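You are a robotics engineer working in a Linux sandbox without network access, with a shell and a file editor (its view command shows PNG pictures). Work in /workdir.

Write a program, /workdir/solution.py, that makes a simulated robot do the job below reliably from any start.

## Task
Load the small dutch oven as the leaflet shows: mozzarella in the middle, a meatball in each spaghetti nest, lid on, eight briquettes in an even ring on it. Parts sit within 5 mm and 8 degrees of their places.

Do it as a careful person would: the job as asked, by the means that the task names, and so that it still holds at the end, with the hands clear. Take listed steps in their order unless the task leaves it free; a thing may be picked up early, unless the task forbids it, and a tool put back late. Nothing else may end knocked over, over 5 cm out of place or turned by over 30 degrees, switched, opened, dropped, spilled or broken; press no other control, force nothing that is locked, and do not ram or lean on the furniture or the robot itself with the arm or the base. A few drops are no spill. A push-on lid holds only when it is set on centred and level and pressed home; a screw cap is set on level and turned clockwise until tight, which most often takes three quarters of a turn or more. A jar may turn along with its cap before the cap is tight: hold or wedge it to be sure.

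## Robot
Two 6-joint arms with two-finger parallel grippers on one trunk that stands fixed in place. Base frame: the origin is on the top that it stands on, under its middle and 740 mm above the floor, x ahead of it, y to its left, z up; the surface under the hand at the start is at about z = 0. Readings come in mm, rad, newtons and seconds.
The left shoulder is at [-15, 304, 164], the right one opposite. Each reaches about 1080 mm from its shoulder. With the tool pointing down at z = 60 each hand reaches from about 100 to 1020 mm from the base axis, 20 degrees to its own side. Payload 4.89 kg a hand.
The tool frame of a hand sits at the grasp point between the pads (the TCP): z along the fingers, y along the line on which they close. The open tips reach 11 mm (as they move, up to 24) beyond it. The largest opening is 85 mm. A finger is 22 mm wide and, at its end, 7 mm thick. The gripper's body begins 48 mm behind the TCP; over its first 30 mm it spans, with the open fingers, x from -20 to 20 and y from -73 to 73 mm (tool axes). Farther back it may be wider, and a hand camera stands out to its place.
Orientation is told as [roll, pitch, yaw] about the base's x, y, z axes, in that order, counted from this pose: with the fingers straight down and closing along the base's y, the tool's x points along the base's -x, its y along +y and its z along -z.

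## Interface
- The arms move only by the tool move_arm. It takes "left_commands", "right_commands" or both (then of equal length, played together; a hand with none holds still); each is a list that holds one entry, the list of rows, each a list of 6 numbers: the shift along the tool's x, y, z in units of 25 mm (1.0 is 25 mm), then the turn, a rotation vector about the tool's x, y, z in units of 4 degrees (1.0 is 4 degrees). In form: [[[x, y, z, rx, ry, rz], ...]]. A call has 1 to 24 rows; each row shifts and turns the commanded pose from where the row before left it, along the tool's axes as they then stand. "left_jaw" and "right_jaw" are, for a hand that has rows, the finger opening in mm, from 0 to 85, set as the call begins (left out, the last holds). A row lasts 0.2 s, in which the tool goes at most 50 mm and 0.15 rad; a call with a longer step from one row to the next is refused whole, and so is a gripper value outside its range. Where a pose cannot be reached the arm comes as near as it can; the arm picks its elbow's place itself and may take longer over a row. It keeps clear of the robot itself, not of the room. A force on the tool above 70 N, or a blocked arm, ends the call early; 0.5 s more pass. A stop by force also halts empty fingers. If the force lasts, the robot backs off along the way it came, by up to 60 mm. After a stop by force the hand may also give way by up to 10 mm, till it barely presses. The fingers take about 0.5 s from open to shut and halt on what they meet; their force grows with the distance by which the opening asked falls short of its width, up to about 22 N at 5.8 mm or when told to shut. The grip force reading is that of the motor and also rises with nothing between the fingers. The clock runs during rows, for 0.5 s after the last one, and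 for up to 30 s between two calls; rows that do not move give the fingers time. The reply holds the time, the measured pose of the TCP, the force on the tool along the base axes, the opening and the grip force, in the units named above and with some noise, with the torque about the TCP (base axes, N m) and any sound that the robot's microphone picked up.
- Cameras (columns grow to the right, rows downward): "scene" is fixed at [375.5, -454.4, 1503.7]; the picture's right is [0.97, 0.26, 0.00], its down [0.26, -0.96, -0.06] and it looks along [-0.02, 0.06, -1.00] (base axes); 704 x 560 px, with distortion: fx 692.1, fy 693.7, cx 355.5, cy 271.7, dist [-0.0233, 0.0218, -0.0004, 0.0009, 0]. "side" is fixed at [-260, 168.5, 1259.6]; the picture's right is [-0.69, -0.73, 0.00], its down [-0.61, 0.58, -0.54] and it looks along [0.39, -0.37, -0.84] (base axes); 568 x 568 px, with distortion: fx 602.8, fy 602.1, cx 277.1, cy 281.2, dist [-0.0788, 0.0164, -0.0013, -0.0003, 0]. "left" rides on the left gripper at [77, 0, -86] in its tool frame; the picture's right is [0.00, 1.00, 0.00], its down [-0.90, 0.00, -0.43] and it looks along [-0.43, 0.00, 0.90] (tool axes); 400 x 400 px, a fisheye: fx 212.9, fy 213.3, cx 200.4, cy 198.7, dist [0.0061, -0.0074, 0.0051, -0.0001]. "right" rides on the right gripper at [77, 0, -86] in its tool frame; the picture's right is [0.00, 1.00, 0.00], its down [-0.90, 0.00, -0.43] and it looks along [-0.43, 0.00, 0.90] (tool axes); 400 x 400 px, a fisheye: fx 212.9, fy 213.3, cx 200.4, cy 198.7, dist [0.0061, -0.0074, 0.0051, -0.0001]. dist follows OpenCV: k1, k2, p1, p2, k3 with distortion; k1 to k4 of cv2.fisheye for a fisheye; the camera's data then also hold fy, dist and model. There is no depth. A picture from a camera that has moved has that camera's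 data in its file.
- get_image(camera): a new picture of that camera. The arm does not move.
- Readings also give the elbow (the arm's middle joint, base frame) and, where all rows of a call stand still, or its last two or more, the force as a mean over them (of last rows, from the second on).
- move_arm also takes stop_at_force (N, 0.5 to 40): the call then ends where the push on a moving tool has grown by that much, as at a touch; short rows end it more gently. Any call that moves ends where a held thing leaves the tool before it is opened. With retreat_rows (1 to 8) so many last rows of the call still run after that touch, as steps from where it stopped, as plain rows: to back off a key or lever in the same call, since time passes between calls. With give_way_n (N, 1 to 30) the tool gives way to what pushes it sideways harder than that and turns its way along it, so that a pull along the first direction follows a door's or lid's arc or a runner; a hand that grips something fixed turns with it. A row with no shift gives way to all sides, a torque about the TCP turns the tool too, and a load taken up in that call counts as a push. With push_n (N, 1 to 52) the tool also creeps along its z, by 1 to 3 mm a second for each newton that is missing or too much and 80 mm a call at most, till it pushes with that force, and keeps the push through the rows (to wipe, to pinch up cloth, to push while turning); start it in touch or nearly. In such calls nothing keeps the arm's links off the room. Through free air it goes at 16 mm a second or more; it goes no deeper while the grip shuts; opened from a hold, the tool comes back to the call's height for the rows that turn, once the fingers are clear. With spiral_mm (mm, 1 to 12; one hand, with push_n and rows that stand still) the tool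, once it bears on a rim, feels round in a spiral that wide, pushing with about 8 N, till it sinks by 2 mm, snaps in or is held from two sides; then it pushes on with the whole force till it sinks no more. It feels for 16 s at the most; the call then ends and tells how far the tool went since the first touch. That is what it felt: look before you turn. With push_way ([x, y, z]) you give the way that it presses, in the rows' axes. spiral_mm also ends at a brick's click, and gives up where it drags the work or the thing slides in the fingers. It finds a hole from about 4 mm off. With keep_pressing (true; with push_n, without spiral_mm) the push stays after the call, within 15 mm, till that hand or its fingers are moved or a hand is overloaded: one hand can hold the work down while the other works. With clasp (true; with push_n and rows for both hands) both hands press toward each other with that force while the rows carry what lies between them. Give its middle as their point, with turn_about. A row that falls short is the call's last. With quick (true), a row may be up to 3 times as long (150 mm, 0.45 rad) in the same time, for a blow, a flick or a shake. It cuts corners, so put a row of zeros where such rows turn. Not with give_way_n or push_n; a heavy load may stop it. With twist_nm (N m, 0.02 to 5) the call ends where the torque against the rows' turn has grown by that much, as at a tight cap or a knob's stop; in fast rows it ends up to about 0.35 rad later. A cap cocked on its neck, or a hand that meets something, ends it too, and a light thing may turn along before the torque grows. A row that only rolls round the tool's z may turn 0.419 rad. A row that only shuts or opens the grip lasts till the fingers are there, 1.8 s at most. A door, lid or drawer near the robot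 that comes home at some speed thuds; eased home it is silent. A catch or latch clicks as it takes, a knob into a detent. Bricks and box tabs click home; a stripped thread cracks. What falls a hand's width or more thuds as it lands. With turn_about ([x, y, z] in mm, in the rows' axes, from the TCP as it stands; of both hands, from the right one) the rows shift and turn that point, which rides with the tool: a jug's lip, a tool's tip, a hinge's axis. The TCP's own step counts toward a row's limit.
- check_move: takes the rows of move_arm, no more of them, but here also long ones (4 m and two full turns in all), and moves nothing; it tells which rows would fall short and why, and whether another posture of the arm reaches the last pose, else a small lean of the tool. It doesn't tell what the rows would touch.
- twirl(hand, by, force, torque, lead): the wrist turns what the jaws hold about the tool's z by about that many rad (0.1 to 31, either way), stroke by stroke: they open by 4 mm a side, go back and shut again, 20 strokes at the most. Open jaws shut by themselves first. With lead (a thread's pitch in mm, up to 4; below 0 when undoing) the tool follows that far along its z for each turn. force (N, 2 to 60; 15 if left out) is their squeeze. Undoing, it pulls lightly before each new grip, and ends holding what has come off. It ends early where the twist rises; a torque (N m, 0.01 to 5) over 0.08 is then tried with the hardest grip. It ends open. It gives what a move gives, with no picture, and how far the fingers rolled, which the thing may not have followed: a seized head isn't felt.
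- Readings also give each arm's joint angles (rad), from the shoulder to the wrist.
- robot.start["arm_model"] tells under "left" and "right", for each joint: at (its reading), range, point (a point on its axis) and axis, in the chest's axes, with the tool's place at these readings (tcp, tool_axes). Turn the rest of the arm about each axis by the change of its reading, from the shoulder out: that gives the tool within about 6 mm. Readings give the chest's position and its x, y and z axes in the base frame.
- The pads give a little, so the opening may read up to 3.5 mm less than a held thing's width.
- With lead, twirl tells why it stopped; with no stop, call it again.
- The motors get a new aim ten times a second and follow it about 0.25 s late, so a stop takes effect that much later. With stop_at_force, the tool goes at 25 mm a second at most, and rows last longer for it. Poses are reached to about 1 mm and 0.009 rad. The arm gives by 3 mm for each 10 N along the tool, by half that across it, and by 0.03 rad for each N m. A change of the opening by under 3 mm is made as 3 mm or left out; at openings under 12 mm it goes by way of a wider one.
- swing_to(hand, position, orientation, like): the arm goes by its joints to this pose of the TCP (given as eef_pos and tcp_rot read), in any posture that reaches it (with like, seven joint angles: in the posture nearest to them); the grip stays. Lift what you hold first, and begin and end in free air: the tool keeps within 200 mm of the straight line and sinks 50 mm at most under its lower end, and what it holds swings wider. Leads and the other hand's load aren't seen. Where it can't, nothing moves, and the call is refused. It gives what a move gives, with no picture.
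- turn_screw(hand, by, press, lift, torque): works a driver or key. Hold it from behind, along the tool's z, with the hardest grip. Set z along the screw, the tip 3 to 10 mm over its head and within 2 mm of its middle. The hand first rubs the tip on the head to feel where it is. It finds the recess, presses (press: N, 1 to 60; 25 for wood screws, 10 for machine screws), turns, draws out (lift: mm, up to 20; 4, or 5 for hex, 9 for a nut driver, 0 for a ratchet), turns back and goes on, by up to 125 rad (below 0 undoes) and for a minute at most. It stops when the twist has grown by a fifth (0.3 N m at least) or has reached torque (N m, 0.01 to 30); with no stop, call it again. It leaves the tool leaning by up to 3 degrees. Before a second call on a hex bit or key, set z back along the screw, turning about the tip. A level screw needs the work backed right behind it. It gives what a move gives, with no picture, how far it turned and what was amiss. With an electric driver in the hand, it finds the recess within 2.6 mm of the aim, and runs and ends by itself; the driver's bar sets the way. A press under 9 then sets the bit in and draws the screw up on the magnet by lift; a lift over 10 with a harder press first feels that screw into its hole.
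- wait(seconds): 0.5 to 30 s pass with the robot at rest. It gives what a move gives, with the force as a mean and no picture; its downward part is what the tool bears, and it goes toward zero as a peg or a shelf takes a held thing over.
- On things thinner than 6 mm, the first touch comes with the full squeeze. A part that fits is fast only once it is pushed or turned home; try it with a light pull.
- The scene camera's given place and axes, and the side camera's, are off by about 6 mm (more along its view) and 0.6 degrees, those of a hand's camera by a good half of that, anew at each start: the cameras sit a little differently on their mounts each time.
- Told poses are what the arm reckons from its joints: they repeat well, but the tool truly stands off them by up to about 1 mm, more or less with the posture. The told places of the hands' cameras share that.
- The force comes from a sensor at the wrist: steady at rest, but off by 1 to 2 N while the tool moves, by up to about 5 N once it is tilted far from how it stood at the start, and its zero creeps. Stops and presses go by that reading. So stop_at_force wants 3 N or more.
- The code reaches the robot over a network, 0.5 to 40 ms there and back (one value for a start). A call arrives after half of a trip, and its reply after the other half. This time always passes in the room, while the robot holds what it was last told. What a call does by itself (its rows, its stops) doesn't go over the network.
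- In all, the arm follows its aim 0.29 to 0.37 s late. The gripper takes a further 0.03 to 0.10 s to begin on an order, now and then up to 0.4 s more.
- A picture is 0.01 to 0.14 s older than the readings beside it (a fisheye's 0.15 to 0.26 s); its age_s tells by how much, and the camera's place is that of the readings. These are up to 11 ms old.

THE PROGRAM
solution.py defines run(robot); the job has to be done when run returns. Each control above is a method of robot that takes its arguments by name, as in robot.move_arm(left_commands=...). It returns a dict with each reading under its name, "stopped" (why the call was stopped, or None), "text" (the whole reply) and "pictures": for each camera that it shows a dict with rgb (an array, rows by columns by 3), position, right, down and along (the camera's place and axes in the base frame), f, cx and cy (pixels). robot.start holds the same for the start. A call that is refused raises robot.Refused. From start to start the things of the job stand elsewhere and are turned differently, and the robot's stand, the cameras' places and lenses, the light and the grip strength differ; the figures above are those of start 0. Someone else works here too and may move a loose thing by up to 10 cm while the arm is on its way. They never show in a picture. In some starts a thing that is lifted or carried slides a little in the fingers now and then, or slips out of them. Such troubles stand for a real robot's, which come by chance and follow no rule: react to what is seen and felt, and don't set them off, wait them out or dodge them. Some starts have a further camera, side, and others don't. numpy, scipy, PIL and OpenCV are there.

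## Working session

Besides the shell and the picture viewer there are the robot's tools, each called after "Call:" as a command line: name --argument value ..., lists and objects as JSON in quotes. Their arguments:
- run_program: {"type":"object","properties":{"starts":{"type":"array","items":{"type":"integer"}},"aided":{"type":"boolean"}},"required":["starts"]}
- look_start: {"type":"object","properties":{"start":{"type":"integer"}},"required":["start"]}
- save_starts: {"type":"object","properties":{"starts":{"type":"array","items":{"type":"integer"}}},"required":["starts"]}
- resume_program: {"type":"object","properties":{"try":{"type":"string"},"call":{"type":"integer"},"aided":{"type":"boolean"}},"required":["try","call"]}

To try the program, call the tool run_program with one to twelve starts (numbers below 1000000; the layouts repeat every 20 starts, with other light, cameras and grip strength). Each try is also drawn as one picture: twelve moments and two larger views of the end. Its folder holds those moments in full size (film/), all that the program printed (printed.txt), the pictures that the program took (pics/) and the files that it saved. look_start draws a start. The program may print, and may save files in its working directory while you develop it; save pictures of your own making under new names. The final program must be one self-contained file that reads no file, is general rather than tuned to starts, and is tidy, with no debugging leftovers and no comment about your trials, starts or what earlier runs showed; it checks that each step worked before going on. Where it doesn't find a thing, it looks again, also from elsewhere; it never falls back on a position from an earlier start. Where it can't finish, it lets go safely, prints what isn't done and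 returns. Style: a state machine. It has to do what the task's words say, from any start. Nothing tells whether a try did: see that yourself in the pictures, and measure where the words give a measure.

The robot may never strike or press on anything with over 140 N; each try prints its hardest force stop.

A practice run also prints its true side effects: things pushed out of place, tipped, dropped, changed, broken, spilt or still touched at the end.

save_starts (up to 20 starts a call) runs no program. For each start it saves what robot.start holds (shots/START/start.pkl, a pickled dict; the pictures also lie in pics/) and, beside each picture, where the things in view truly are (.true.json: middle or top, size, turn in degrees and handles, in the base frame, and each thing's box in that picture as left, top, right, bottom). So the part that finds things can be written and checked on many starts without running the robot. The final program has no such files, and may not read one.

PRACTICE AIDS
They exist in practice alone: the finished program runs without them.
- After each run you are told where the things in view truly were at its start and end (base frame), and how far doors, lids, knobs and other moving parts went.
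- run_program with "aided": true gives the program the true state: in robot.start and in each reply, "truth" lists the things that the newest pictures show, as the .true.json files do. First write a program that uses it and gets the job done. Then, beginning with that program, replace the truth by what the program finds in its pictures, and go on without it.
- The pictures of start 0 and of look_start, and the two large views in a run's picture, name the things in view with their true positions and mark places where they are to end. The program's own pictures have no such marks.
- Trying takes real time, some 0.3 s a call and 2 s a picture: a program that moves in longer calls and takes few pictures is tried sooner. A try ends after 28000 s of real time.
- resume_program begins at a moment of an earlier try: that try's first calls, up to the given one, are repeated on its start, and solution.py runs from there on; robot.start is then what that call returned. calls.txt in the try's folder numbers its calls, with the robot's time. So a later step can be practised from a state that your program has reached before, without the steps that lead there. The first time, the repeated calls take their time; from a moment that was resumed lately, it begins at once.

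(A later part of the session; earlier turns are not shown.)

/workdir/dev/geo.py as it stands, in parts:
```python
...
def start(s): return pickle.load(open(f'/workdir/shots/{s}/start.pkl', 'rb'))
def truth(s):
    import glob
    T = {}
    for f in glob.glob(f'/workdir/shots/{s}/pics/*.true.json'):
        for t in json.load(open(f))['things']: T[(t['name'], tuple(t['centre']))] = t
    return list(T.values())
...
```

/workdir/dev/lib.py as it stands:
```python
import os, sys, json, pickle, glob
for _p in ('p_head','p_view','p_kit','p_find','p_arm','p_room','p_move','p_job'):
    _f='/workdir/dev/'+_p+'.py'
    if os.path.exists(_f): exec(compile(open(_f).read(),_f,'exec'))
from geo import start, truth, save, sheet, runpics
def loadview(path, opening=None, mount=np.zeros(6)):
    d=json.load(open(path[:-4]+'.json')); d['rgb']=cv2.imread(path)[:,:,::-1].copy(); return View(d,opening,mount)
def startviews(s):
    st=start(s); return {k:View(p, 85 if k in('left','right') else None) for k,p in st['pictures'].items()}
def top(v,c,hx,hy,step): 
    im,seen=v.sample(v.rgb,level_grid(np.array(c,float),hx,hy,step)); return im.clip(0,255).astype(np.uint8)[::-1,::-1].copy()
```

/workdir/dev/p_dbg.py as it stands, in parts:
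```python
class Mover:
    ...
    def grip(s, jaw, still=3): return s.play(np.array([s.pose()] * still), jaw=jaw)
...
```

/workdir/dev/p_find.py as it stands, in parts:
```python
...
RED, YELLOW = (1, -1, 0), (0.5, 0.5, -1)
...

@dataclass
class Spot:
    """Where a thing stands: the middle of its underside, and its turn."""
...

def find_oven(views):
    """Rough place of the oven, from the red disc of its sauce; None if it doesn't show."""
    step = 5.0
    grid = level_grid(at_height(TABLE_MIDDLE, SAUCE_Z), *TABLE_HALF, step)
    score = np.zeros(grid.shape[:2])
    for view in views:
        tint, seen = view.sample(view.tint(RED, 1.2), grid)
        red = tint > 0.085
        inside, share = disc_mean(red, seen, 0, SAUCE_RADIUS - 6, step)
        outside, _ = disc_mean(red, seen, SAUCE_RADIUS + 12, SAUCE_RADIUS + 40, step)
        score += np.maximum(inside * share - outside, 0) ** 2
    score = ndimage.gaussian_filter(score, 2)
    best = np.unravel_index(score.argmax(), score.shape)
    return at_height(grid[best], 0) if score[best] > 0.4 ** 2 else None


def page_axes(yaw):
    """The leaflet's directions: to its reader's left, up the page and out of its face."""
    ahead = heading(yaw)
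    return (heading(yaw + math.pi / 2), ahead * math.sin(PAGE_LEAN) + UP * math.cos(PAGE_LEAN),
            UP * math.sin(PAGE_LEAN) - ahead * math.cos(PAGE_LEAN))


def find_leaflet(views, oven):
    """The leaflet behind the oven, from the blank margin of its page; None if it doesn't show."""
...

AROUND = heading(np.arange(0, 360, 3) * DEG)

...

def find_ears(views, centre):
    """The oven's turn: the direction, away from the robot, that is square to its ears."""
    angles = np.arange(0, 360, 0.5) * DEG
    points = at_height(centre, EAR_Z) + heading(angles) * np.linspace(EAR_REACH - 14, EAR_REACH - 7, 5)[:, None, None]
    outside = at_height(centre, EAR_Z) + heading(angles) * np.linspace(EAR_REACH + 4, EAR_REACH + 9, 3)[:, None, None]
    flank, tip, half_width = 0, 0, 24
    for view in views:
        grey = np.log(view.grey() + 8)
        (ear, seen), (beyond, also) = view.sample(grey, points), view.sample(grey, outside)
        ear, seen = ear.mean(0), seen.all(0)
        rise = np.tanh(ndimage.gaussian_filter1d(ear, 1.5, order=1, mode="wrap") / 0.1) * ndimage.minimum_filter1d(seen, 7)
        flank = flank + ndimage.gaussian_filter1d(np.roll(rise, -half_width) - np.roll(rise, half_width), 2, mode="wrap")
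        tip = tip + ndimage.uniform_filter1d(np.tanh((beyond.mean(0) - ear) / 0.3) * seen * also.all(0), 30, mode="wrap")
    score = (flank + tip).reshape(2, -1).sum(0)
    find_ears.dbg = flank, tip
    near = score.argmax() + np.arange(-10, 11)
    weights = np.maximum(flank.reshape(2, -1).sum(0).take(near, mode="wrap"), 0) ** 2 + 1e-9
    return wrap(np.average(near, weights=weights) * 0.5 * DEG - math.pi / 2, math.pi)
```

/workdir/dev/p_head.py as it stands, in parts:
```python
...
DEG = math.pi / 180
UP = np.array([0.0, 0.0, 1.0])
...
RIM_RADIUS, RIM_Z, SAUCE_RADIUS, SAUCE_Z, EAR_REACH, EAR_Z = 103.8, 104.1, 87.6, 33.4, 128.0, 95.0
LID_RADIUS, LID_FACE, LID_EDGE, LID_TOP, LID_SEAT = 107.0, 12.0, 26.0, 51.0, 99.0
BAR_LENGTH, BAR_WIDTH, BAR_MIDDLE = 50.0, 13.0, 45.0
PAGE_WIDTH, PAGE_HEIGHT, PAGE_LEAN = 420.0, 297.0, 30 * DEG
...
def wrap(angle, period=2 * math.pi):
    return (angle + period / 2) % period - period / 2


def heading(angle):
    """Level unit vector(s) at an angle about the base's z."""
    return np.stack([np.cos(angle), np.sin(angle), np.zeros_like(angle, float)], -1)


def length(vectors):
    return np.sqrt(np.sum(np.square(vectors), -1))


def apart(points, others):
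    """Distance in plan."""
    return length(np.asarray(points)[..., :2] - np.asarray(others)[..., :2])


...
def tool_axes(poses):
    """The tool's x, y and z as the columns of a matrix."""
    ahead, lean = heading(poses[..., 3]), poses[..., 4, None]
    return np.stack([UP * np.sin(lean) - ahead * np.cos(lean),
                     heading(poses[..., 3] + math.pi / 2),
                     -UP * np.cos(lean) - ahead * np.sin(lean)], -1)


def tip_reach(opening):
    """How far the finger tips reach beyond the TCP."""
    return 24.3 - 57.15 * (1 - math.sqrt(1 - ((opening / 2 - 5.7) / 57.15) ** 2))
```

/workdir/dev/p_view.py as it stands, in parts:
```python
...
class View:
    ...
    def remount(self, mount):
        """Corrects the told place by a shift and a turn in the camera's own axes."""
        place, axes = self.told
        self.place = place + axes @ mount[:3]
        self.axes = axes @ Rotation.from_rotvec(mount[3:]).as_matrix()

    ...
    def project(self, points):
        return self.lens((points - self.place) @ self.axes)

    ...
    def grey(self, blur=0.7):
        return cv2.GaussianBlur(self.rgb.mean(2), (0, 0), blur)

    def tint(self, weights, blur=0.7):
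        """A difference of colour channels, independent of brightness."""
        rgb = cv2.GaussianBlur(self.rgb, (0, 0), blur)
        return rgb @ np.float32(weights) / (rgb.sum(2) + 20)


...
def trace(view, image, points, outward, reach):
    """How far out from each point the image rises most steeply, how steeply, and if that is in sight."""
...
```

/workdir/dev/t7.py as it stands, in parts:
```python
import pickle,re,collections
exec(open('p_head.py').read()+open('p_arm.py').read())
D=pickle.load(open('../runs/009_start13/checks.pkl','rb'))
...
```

View /workdir/pics/a.png

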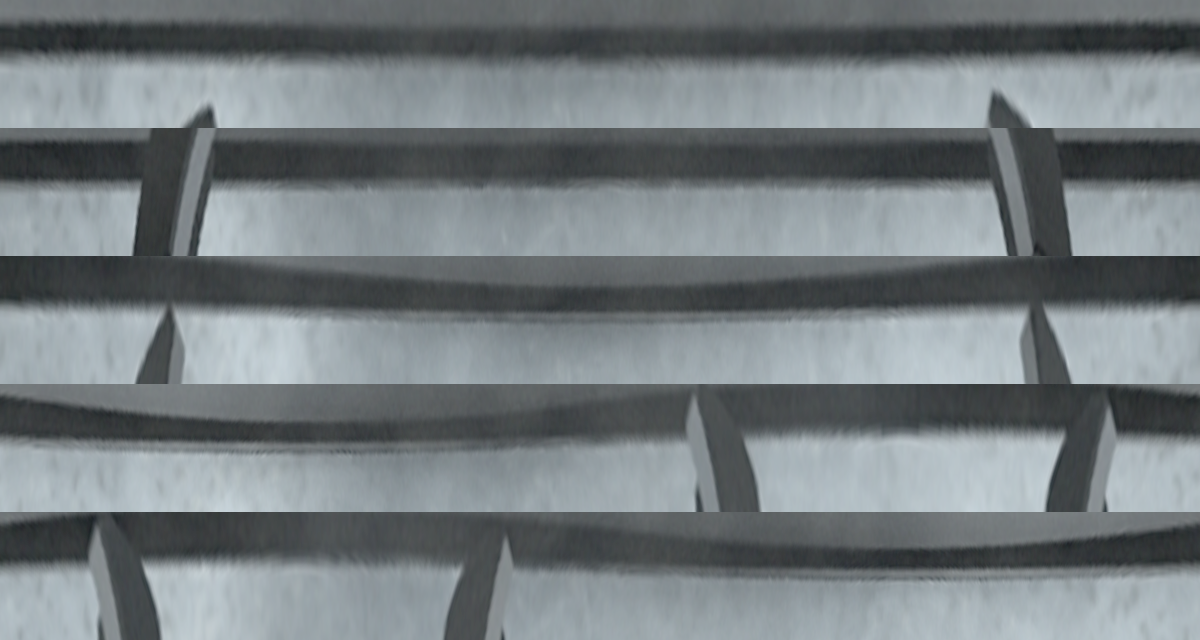

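```bash
cd /workdir/dev
python3 - <<'E'
s=open('p_head.py').read()
s=s.replace("LID_RADIUS, LID_FACE, LID_EDGE, LID_TOP, LID_SEAT = 107.0, 12.0, 26.0, 51.0, 99.0","LID_RADIUS, LID_FACE, LID_EDGE, LID_TOP, LID_SEAT = 107.0, 11.2, 22.5, 51.0, 99.0")
s=s.replace("BAR_LENGTH, BAR_WIDTH, BAR_MIDDLE = 50.0, 13.0, 45.0","BAR_LENGTH, BAR_WIDTH = 50.0, 13.0")
open('p_head.py','w').write(s)
s=open('p_find.py').read()
a=s.index('@dataclass\nclass Spot'); b=s.index('def find_oven')
s=s[:a]+s[b:]
a=s.index('AROUND = heading'); b=s.index('def find_ears')
s=s[:a]+'''@dataclass(frozen=True)
class Ring:
    """A circular edge, across which the feature rises outwards by at least `slope` a mm."""
    radius: float
    z: float
    feature: callable
    slope: float
    hidden_from: float  # a camera this far out on a side doesn't see the edge there


AROUND = heading(np.arange(0, 360, 3) * DEG)
RIM = Ring(RIM_RADIUS, RIM_Z, lambda view: view.grey(), 1.5, 90)
SAUCE = Ring(SAUCE_RADIUS, SAUCE_Z, lambda view: -view.tint(RED), 0.008, 100)
LID_FLOOR = Ring(99.2, LID_FACE, lambda view: -view.grey(), 1.0, 70)
LID_RIM = Ring(104.6, LID_EDGE, lambda view: view.grey(), 1.5, 70)
MOUNT_LEEWAY = np.array([3, 3, 3, 0.4 * DEG, 0.4 * DEG, 0.4 * DEG])


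def fit_rings(views, rings, rough, free=(1, 1, 0, 0, 0), calibrate=False):
    """Fits a round thing to its edges; None if they aren't there.

    Gives its place, its axis and the cameras' mount. `free` tells which of x, y, z and the
    two tilts may change.
    """
    leeway = np.r_[np.multiply(free, [40, 40, 15, 0.15, 0.15]), MOUNT_LEEWAY * calibrate]
    images = [[ring.feature(view) for ring in rings] for view in views]

    def unpack(trial):
        values = np.zeros(11)
        values[leeway > 0] = trial * leeway[leeway > 0]
        return rough + values[:3], Rotation.from_rotvec([*values[3:5], 0]).as_matrix(), values[5:]

    def misses(trial):
        place, axes, mount = unpack(trial)
        found = []
        for view, ring, pixels in edges:
            if calibrate:
                view.remount(mount)
            centre, rays = place + ring.z * axes[:, 2], view.rays(pixels)
            hits = view.place + rays * ((centre - view.place) @ axes[:, 2] / (rays @ axes[:, 2]))[:, None]
            found.append(length(hits - centre) - ring.radius)
        return np.concatenate(found + [trial])

    fit = np.zeros(np.count_nonzero(leeway))
    for reach in (16, 6, 3):
        place, axes, _ = unpack(fit)
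        outward, edges = AROUND @ axes.T, []
        for view, features in zip(views, images):
            for ring, image in zip(rings, features):
                circle = place + ring.z * axes[:, 2] + ring.radius * outward
                offset, slope, seen = trace(view, image, circle, outward, reach)
                good = seen & (slope > ring.slope) & (outward @ (view.place - place) < ring.hidden_from)
                edges.append((view, ring, view.project(circle + offset[:, None] * outward)[good]))
        fit = least_squares(misses, fit, loss="soft_l1", f_scale=0.4).x
    fit_rings.dbg = misses(fit)
    return unpack(fit) if np.sum(abs(misses(fit)) < 1) > 22 * len(edges) + len(fit) else None


'''+s[b:]
open('p_find.py','w').write(s)
E
cat > p_kit.py <<'E'
# ---------------------------------------------------------------- the kit

@dataclass(frozen=True)
class Grip:
    """One way to take a thing."""
    turns: tuple   # yaws of the hand against the thing's
    width: float
    opened: float  # the opening to come and to leave with
    shut: float    # the opening to ask for


@dataclass(frozen=True)
class Kind:
    name: str
    radius: float
    height: float
    grip_z: float  # the pads hold it this far above its underside ...
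    bite: float    # ... and the tips reach this far past that point
    grips: tuple
    period: float  # it looks the same after this turn; 0 if round


ANY_TURN = tuple(np.arange(0, 360, 15) * DEG)
MOZZARELLA = Kind("mozzarella", 18, 22, 16, 6, (Grip(ANY_TURN, 36, 46, 34.5),), 0)
NEST = Kind("nest", 27, 26, 18, 7, (Grip(ANY_TURN, 52, 63, 49.5),), 0)
MEATBALL = Kind("meatball", 14.5, 27, 13.5, 3, (Grip(ANY_TURN, 29, 39, 25),), 0)
BRIQUETTE = Kind("briquette", 22, 26, 13, 4.5, (Grip(tuple(np.arange(4) * math.pi / 2), 41, 49, 36),), math.pi / 2)
LID = Kind("lid", LID_RADIUS, LID_TOP, 45, 16, (Grip((0, math.pi), BAR_WIDTH, 34, 0),
                                                Grip((math.pi / 2, -math.pi / 2), BAR_LENGTH, 68, 0)), math.pi)


@dataclass(eq=False)
class Spot:
    """Where a thing stands or is to stand: the middle of its underside, and its turn."""
    place: np.ndarray
    yaw: float = 0.0
    kind: Kind = None


def grip_poses(spot, grip, turns, leans):
    """Poses that hold a thing on a spot, for all pairs of turn and lean."""
    poses = np.zeros((len(turns), len(leans), 5))
    poses[..., 3], poses[..., 4] = spot.yaw + np.array(turns)[:, None], leans
    poses[..., :3] = (spot.place + UP * spot.kind.grip_z
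                      - tool_axes(poses)[..., 2] * (tip_reach(grip.width) - spot.kind.bite))
    return poses


def raised(poses, height):
    return poses + np.array([0, 0, height, 0, 0])


E
cat > p_arm.py <<'E'
# ---------------------------------------------------------------- the arms' geometry

UPPER_ARM, FOREARM, WRIST_SIDE, WRIST_LINK, WRIST_TO_TCP = 425.0, 392.0, 134.0, 100.0, 242.0


def hand_balls(opening):
    """Balls [x, y, z, radius] in the tool's axes that cover the gripper and its camera."""
    half, tip = opening / 2, tip_reach(opening)
    balls = [[0, 0, -z, 42] for z in (92, 125, 165)] + [[80, 0, -92, 21], [86, 0, -106, 24], [60, 0, -125, 18]]
    for side in (-1, 1):
        balls += [[0, side * 18, -68, 24], [0, side * (36 + half * 0.38), -66, 22],
                  [0, side * (half + 15), -40, 17], [0, side * (half + 7), -16, 12]]
        balls += [[x, side * (half + 3.5), tip - 3.5, 3.5] for x in (-7.5, 0, 7.5)]
        balls += [[x, side * (half + 6), tip - 21, 7] for x in (-4, 4)]
    return np.array(balls, float)


def load_balls(kind, grip, lean):
    """Balls in the tool's axes that cover a thing that is held at a lean."""
    if kind is LID:
        balls = np.array([[*(heading(angle)[:2] * 95), 12, 12] for angle in np.arange(0, 360, 15) * DEG]
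                         + [[0, 0, 12, 12]])
    else:
        balls = np.array([[0, 0, kind.height / 2, kind.height / 2]])
    pose = grip_poses(Spot(np.zeros(3), kind=kind), grip, [0], [lean])[0, 0]
    return np.c_[(balls[:, :3] - pose[:3]) @ tool_axes(pose), balls[:, 3]]


def gap_between(balls, others):
    """Smallest gap, for each pose, between two sets of balls."""
    balls, others = balls.astype(np.float32)[:, :, None], others.astype(np.float32)[:, None]
    square = sum((balls[..., axis] - others[..., axis]) ** 2 for axis in range(3))
    return (np.sqrt(square) - balls[..., 3] - others[..., 3]).min((1, 2))


class Chain:
    """Inverse kinematics of one arm, and the balls that cover its links."""

    def __init__(self, shoulder):
        self.shoulder = shoulder
        self.sign = 1.0 if shoulder[1] < 0 else -1.0

    def to_polar(self, poses):
        """[swivel, reach and height of the wrist, yaw against the swivel, lean]."""
        wrist = poses[..., :3] - WRIST_TO_TCP * tool_axes(poses)[..., 2] - self.shoulder
        reach = np.sqrt(np.maximum(length(wrist[..., :2]) ** 2 - WRIST_SIDE ** 2, 1.0))
        swivel = wrap(np.arctan2(wrist[..., 1], wrist[..., 0]) - self.sign * np.arctan2(WRIST_SIDE, reach))
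        return np.stack([swivel, reach, wrist[..., 2], wrap(poses[..., 3] - swivel), poses[..., 4]], -1)

    def from_polar(self, polar):
        swivel = polar[..., 0]
        wrist = (self.shoulder + heading(swivel) * polar[..., 1, None] + UP * polar[..., 2, None]
                 + heading(swivel + self.sign * math.pi / 2) * WRIST_SIDE)
        poses = np.concatenate([wrist, (swivel + polar[..., 3])[..., None], polar[..., 4:]], -1)
        poses[..., :3] += WRIST_TO_TCP * tool_axes(poses)[..., 2]
        return poses

    def posture(self, poses, tool):
        """For each pose the balls of the links and of the tool, and how far it is, in mm or
        like measure, from the limits of the joints and from meeting itself."""
        axes, polar = tool_axes(poses), self.to_polar(poses)
        out, side = heading(polar[:, 0]), heading(polar[:, 0] + self.sign * math.pi / 2)
        wrist = poses[:, :3] - WRIST_TO_TCP * axes[..., 2]
        link = self.sign * np.cross(axes[..., 2], side)
        spread = length(link)
        link = link / np.maximum(spread, 1e-6)[:, None]
        fore_end = wrist - WRIST_LINK * link - WRIST_SIDE * side
        far, high = np.sum((fore_end - self.shoulder) * out, -1), fore_end[:, 2] - self.shoulder[2]
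        span = np.hypot(far, high)
        inner = (UPPER_ARM ** 2 + span ** 2 - FOREARM ** 2) / (2 * UPPER_ARM * span)
        lift = np.arctan2(far, high) - np.arccos(np.clip(inner, -1, 1))
        elbow = self.shoulder + UPPER_ARM * (out * np.sin(lift)[:, None] + UP * np.cos(lift)[:, None])
        roll = np.arctan2(np.sum(axes[..., 2] * np.cross(-link, axes[..., 0]), -1), np.sum(-link * axes[..., 0], -1))
        fore = fore_end - elbow
        bend = wrap(np.arctan2(np.sum(fore * out, -1), fore[:, 2])
                    + np.arctan2(link[:, 2], np.sum(link * out, -1)) - 1.8)

        def rod(start, end, radius, count):
            centres = start[:, None] + (end - start)[:, None] * np.linspace(0, 1, count)[:, None]
            return np.concatenate([centres, np.full((len(poses), count, 1), radius)], -1)

        top = np.broadcast_to(self.shoulder, elbow.shape)
        column = rod(top - 130 * UP, top, 75, 3)
        upper = rod(top + 132 * side, elbow + 132 * side, 87, 10)
        forearm = rod(elbow + 7 * side, fore_end + 7 * side, 48, 10)
        wrists = np.concatenate([rod(fore_end, fore_end + 127 * side, 48, 4), rod(wrist - 125 * link, wrist, 48, 3),
                                 rod(wrist - 26 * axes[..., 2], wrist + 36 * axes[..., 2], 46, 2)], 1)
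        hand = np.concatenate([poses[:, None, :3] + np.einsum("nij,kj->nki", axes, tool[:, :3]),
                               np.broadcast_to(tool[:, 3:], (len(poses), len(tool), 1))], -1)
        root = np.concatenate([column, upper], 1)
        ease = np.min([gap_between(wrists, root), gap_between(hand, root) - 18, gap_between(hand, forearm) - 12,
                       span - 150, (800 - span) / 2, polar[:, 1] - 140, 150 * (lift + 1.5), 150 * (spread - 0.3),
                       150 * (2.8 - abs(polar[:, 0])), 150 * (2.95 - abs(roll)), 150 * (2.8 - abs(bend))], 0)
        return np.concatenate([root, forearm, wrists], 1), hand, ease


E
cat > p_room.py <<'E'
# ---------------------------------------------------------------- what is known of the room

POLE = np.array([[-10 - 0.2 * z, 0, z + 70, 55] for z in range(0, 700, 50)] + [[35, 0, 70, 48]], float)


def corner_gap(outside, above):
    """Gap to a body, from how far a point lies beside it and above it."""
    return np.hypot(np.maximum(outside, 0), np.maximum(above, 0)) + np.minimum(np.maximum(outside, above), 0)


def wall_gap(balls, centre, foot, top):
    """Gap to a thin round wall whose section runs from foot to top, both (radius, z)."""
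    section, run = np.stack([apart(balls, centre), balls[..., 2] - centre[2]], -1) - foot, np.subtract(top, foot)
    return length(section - np.clip(section @ run / (run @ run), 0, 1)[..., None] * run) - 2.5


@dataclass
class Room:
    oven: Spot = None
    leaflet: Spot = None
    things: list = field(default_factory=list)
    ground: list = field(default_factory=list)  # [x, y, radius] of the patches where the kit was seen

    def gap(self, balls, but=None):
        """Smallest gap, for each pose, from balls to all that stands in the room but one thing."""
        gaps = [balls[..., 2]]
        posts = []
        if self.oven:
            place, ear = self.oven.place, heading(self.oven.yaw + math.pi / 2) * (EAR_REACH - 18)
            gaps.append(wall_gap(balls, place, (85, 0), (RIM_RADIUS - 2.5, RIM_Z - 2.5)))
            posts += [(place, SAUCE_RADIUS, SAUCE_Z), (place + ear, 0, 0), (place - ear, 0, 0)]
            ears = [place + way * (ear + heading(self.oven.yaw) * shift) * 1.05 + UP * (EAR_Z - 6)
                    for way in (-1, 1) for shift in (-14, 0, 14)]
            gaps += [length(balls[..., :3] - centre) - 13 for centre in ears]
        for thing in self.things:
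            if thing.kind is LID:
                if thing is not but or self.lid_stays:
                    gaps.append(wall_gap(balls, thing.place, (102, 3), (LID_RADIUS - 2, LID_EDGE - 2)))
                    posts.append((thing.place, 100, thing.place[2] + LID_FACE))
                if thing is not but:
                    posts += [(thing.place + heading(thing.yaw) * shift, 8, thing.place[2] + LID_TOP)
                              for shift in (-18, -6, 6, 18)]
            elif thing is not but:
                posts.append((thing.place, thing.kind.radius, thing.place[2] + thing.kind.height))
        gaps += [corner_gap(apart(balls, place) - radius, balls[..., 2] - top) for place, radius, top in posts]
        if self.leaflet:
            left, _, face = page_axes(self.leaflet.yaw)
            offset = balls[..., :3] - self.leaflet.place
            beside = np.hypot(np.maximum(abs(offset @ left) - PAGE_WIDTH / 2 - 20, 0), np.maximum(offset @ face - 8, 0))
            gaps.append(corner_gap(beside, offset[..., 2] - PAGE_HEIGHT * math.cos(PAGE_LEAN) - 25))
            gaps.append(PAGE_HEIGHT * math.sin(PAGE_LEAN) + 70 - offset[..., 0])
        return np.minimum((np.min(gaps, 0) - balls[..., 3]).min(1), gap_between(balls, POLE[None]))

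    lid_stays = True

    def overhang(self, balls):
        """How far low balls reach out over ground of which nothing is known."""
        patches = np.array(self.ground)
        beyond = (apart(balls[:, :, None], patches) - patches[:, 2]).min(2) + balls[..., 3]
        return np.maximum(np.minimum(beyond, 3 * (170 - balls[..., 2] + balls[..., 3])), 0).max(1)


E
cat > t11.py <<'E'
from lib import *
import time
np.set_printoptions(precision=0,suppress=True,linewidth=200)
OY={0:-400,1:-250,2:-500,3:-400,4:-100,5:0,6:-500,7:-300,8:-500,9:-250,10:0,11:-350,12:-500,13:-100,14:-500,15:0,16:-200,17:-500,18:-100,19:-100}
KINDS={'mozz':MOZZARELLA,'nest':NEST,'meat':MEATBALL,'briq':BRIQUETTE,'lid':LID}
def room_of(s):
    o=np.array([274 if s==9 else 324,OY[s],0.]); R=Room(Spot(o),find_leaflet([startviews(s)['right']],o))
    for t in truth(s):
        k=[v for n,v in KINDS.items() if n in t['name']][0]; R.things.append(Spot(np.array([*t['centre'][:2],t['foot_top_z'][0]],float),t['yaw']*DEG,k))
    R.ground=[[*t.place[:2],t.kind.radius+12] for t in R.things]+[[*o[:2],130]]
    return R
if __name__=='__main__': pickle.dump({s:[(R.oven.place,R.leaflet.place,R.leaflet.yaw,[(t.place,t.yaw,t.kind.name) for t in R.things]) for R in [room_of(s)]][0] for s in range(20)},open('rooms.pkl','wb'))
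E
python3 t11.py; ls -la rooms.pkl
```

```text
-rw-r--r-- 1 agent agent 24332 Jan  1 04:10 rooms.pkl
```

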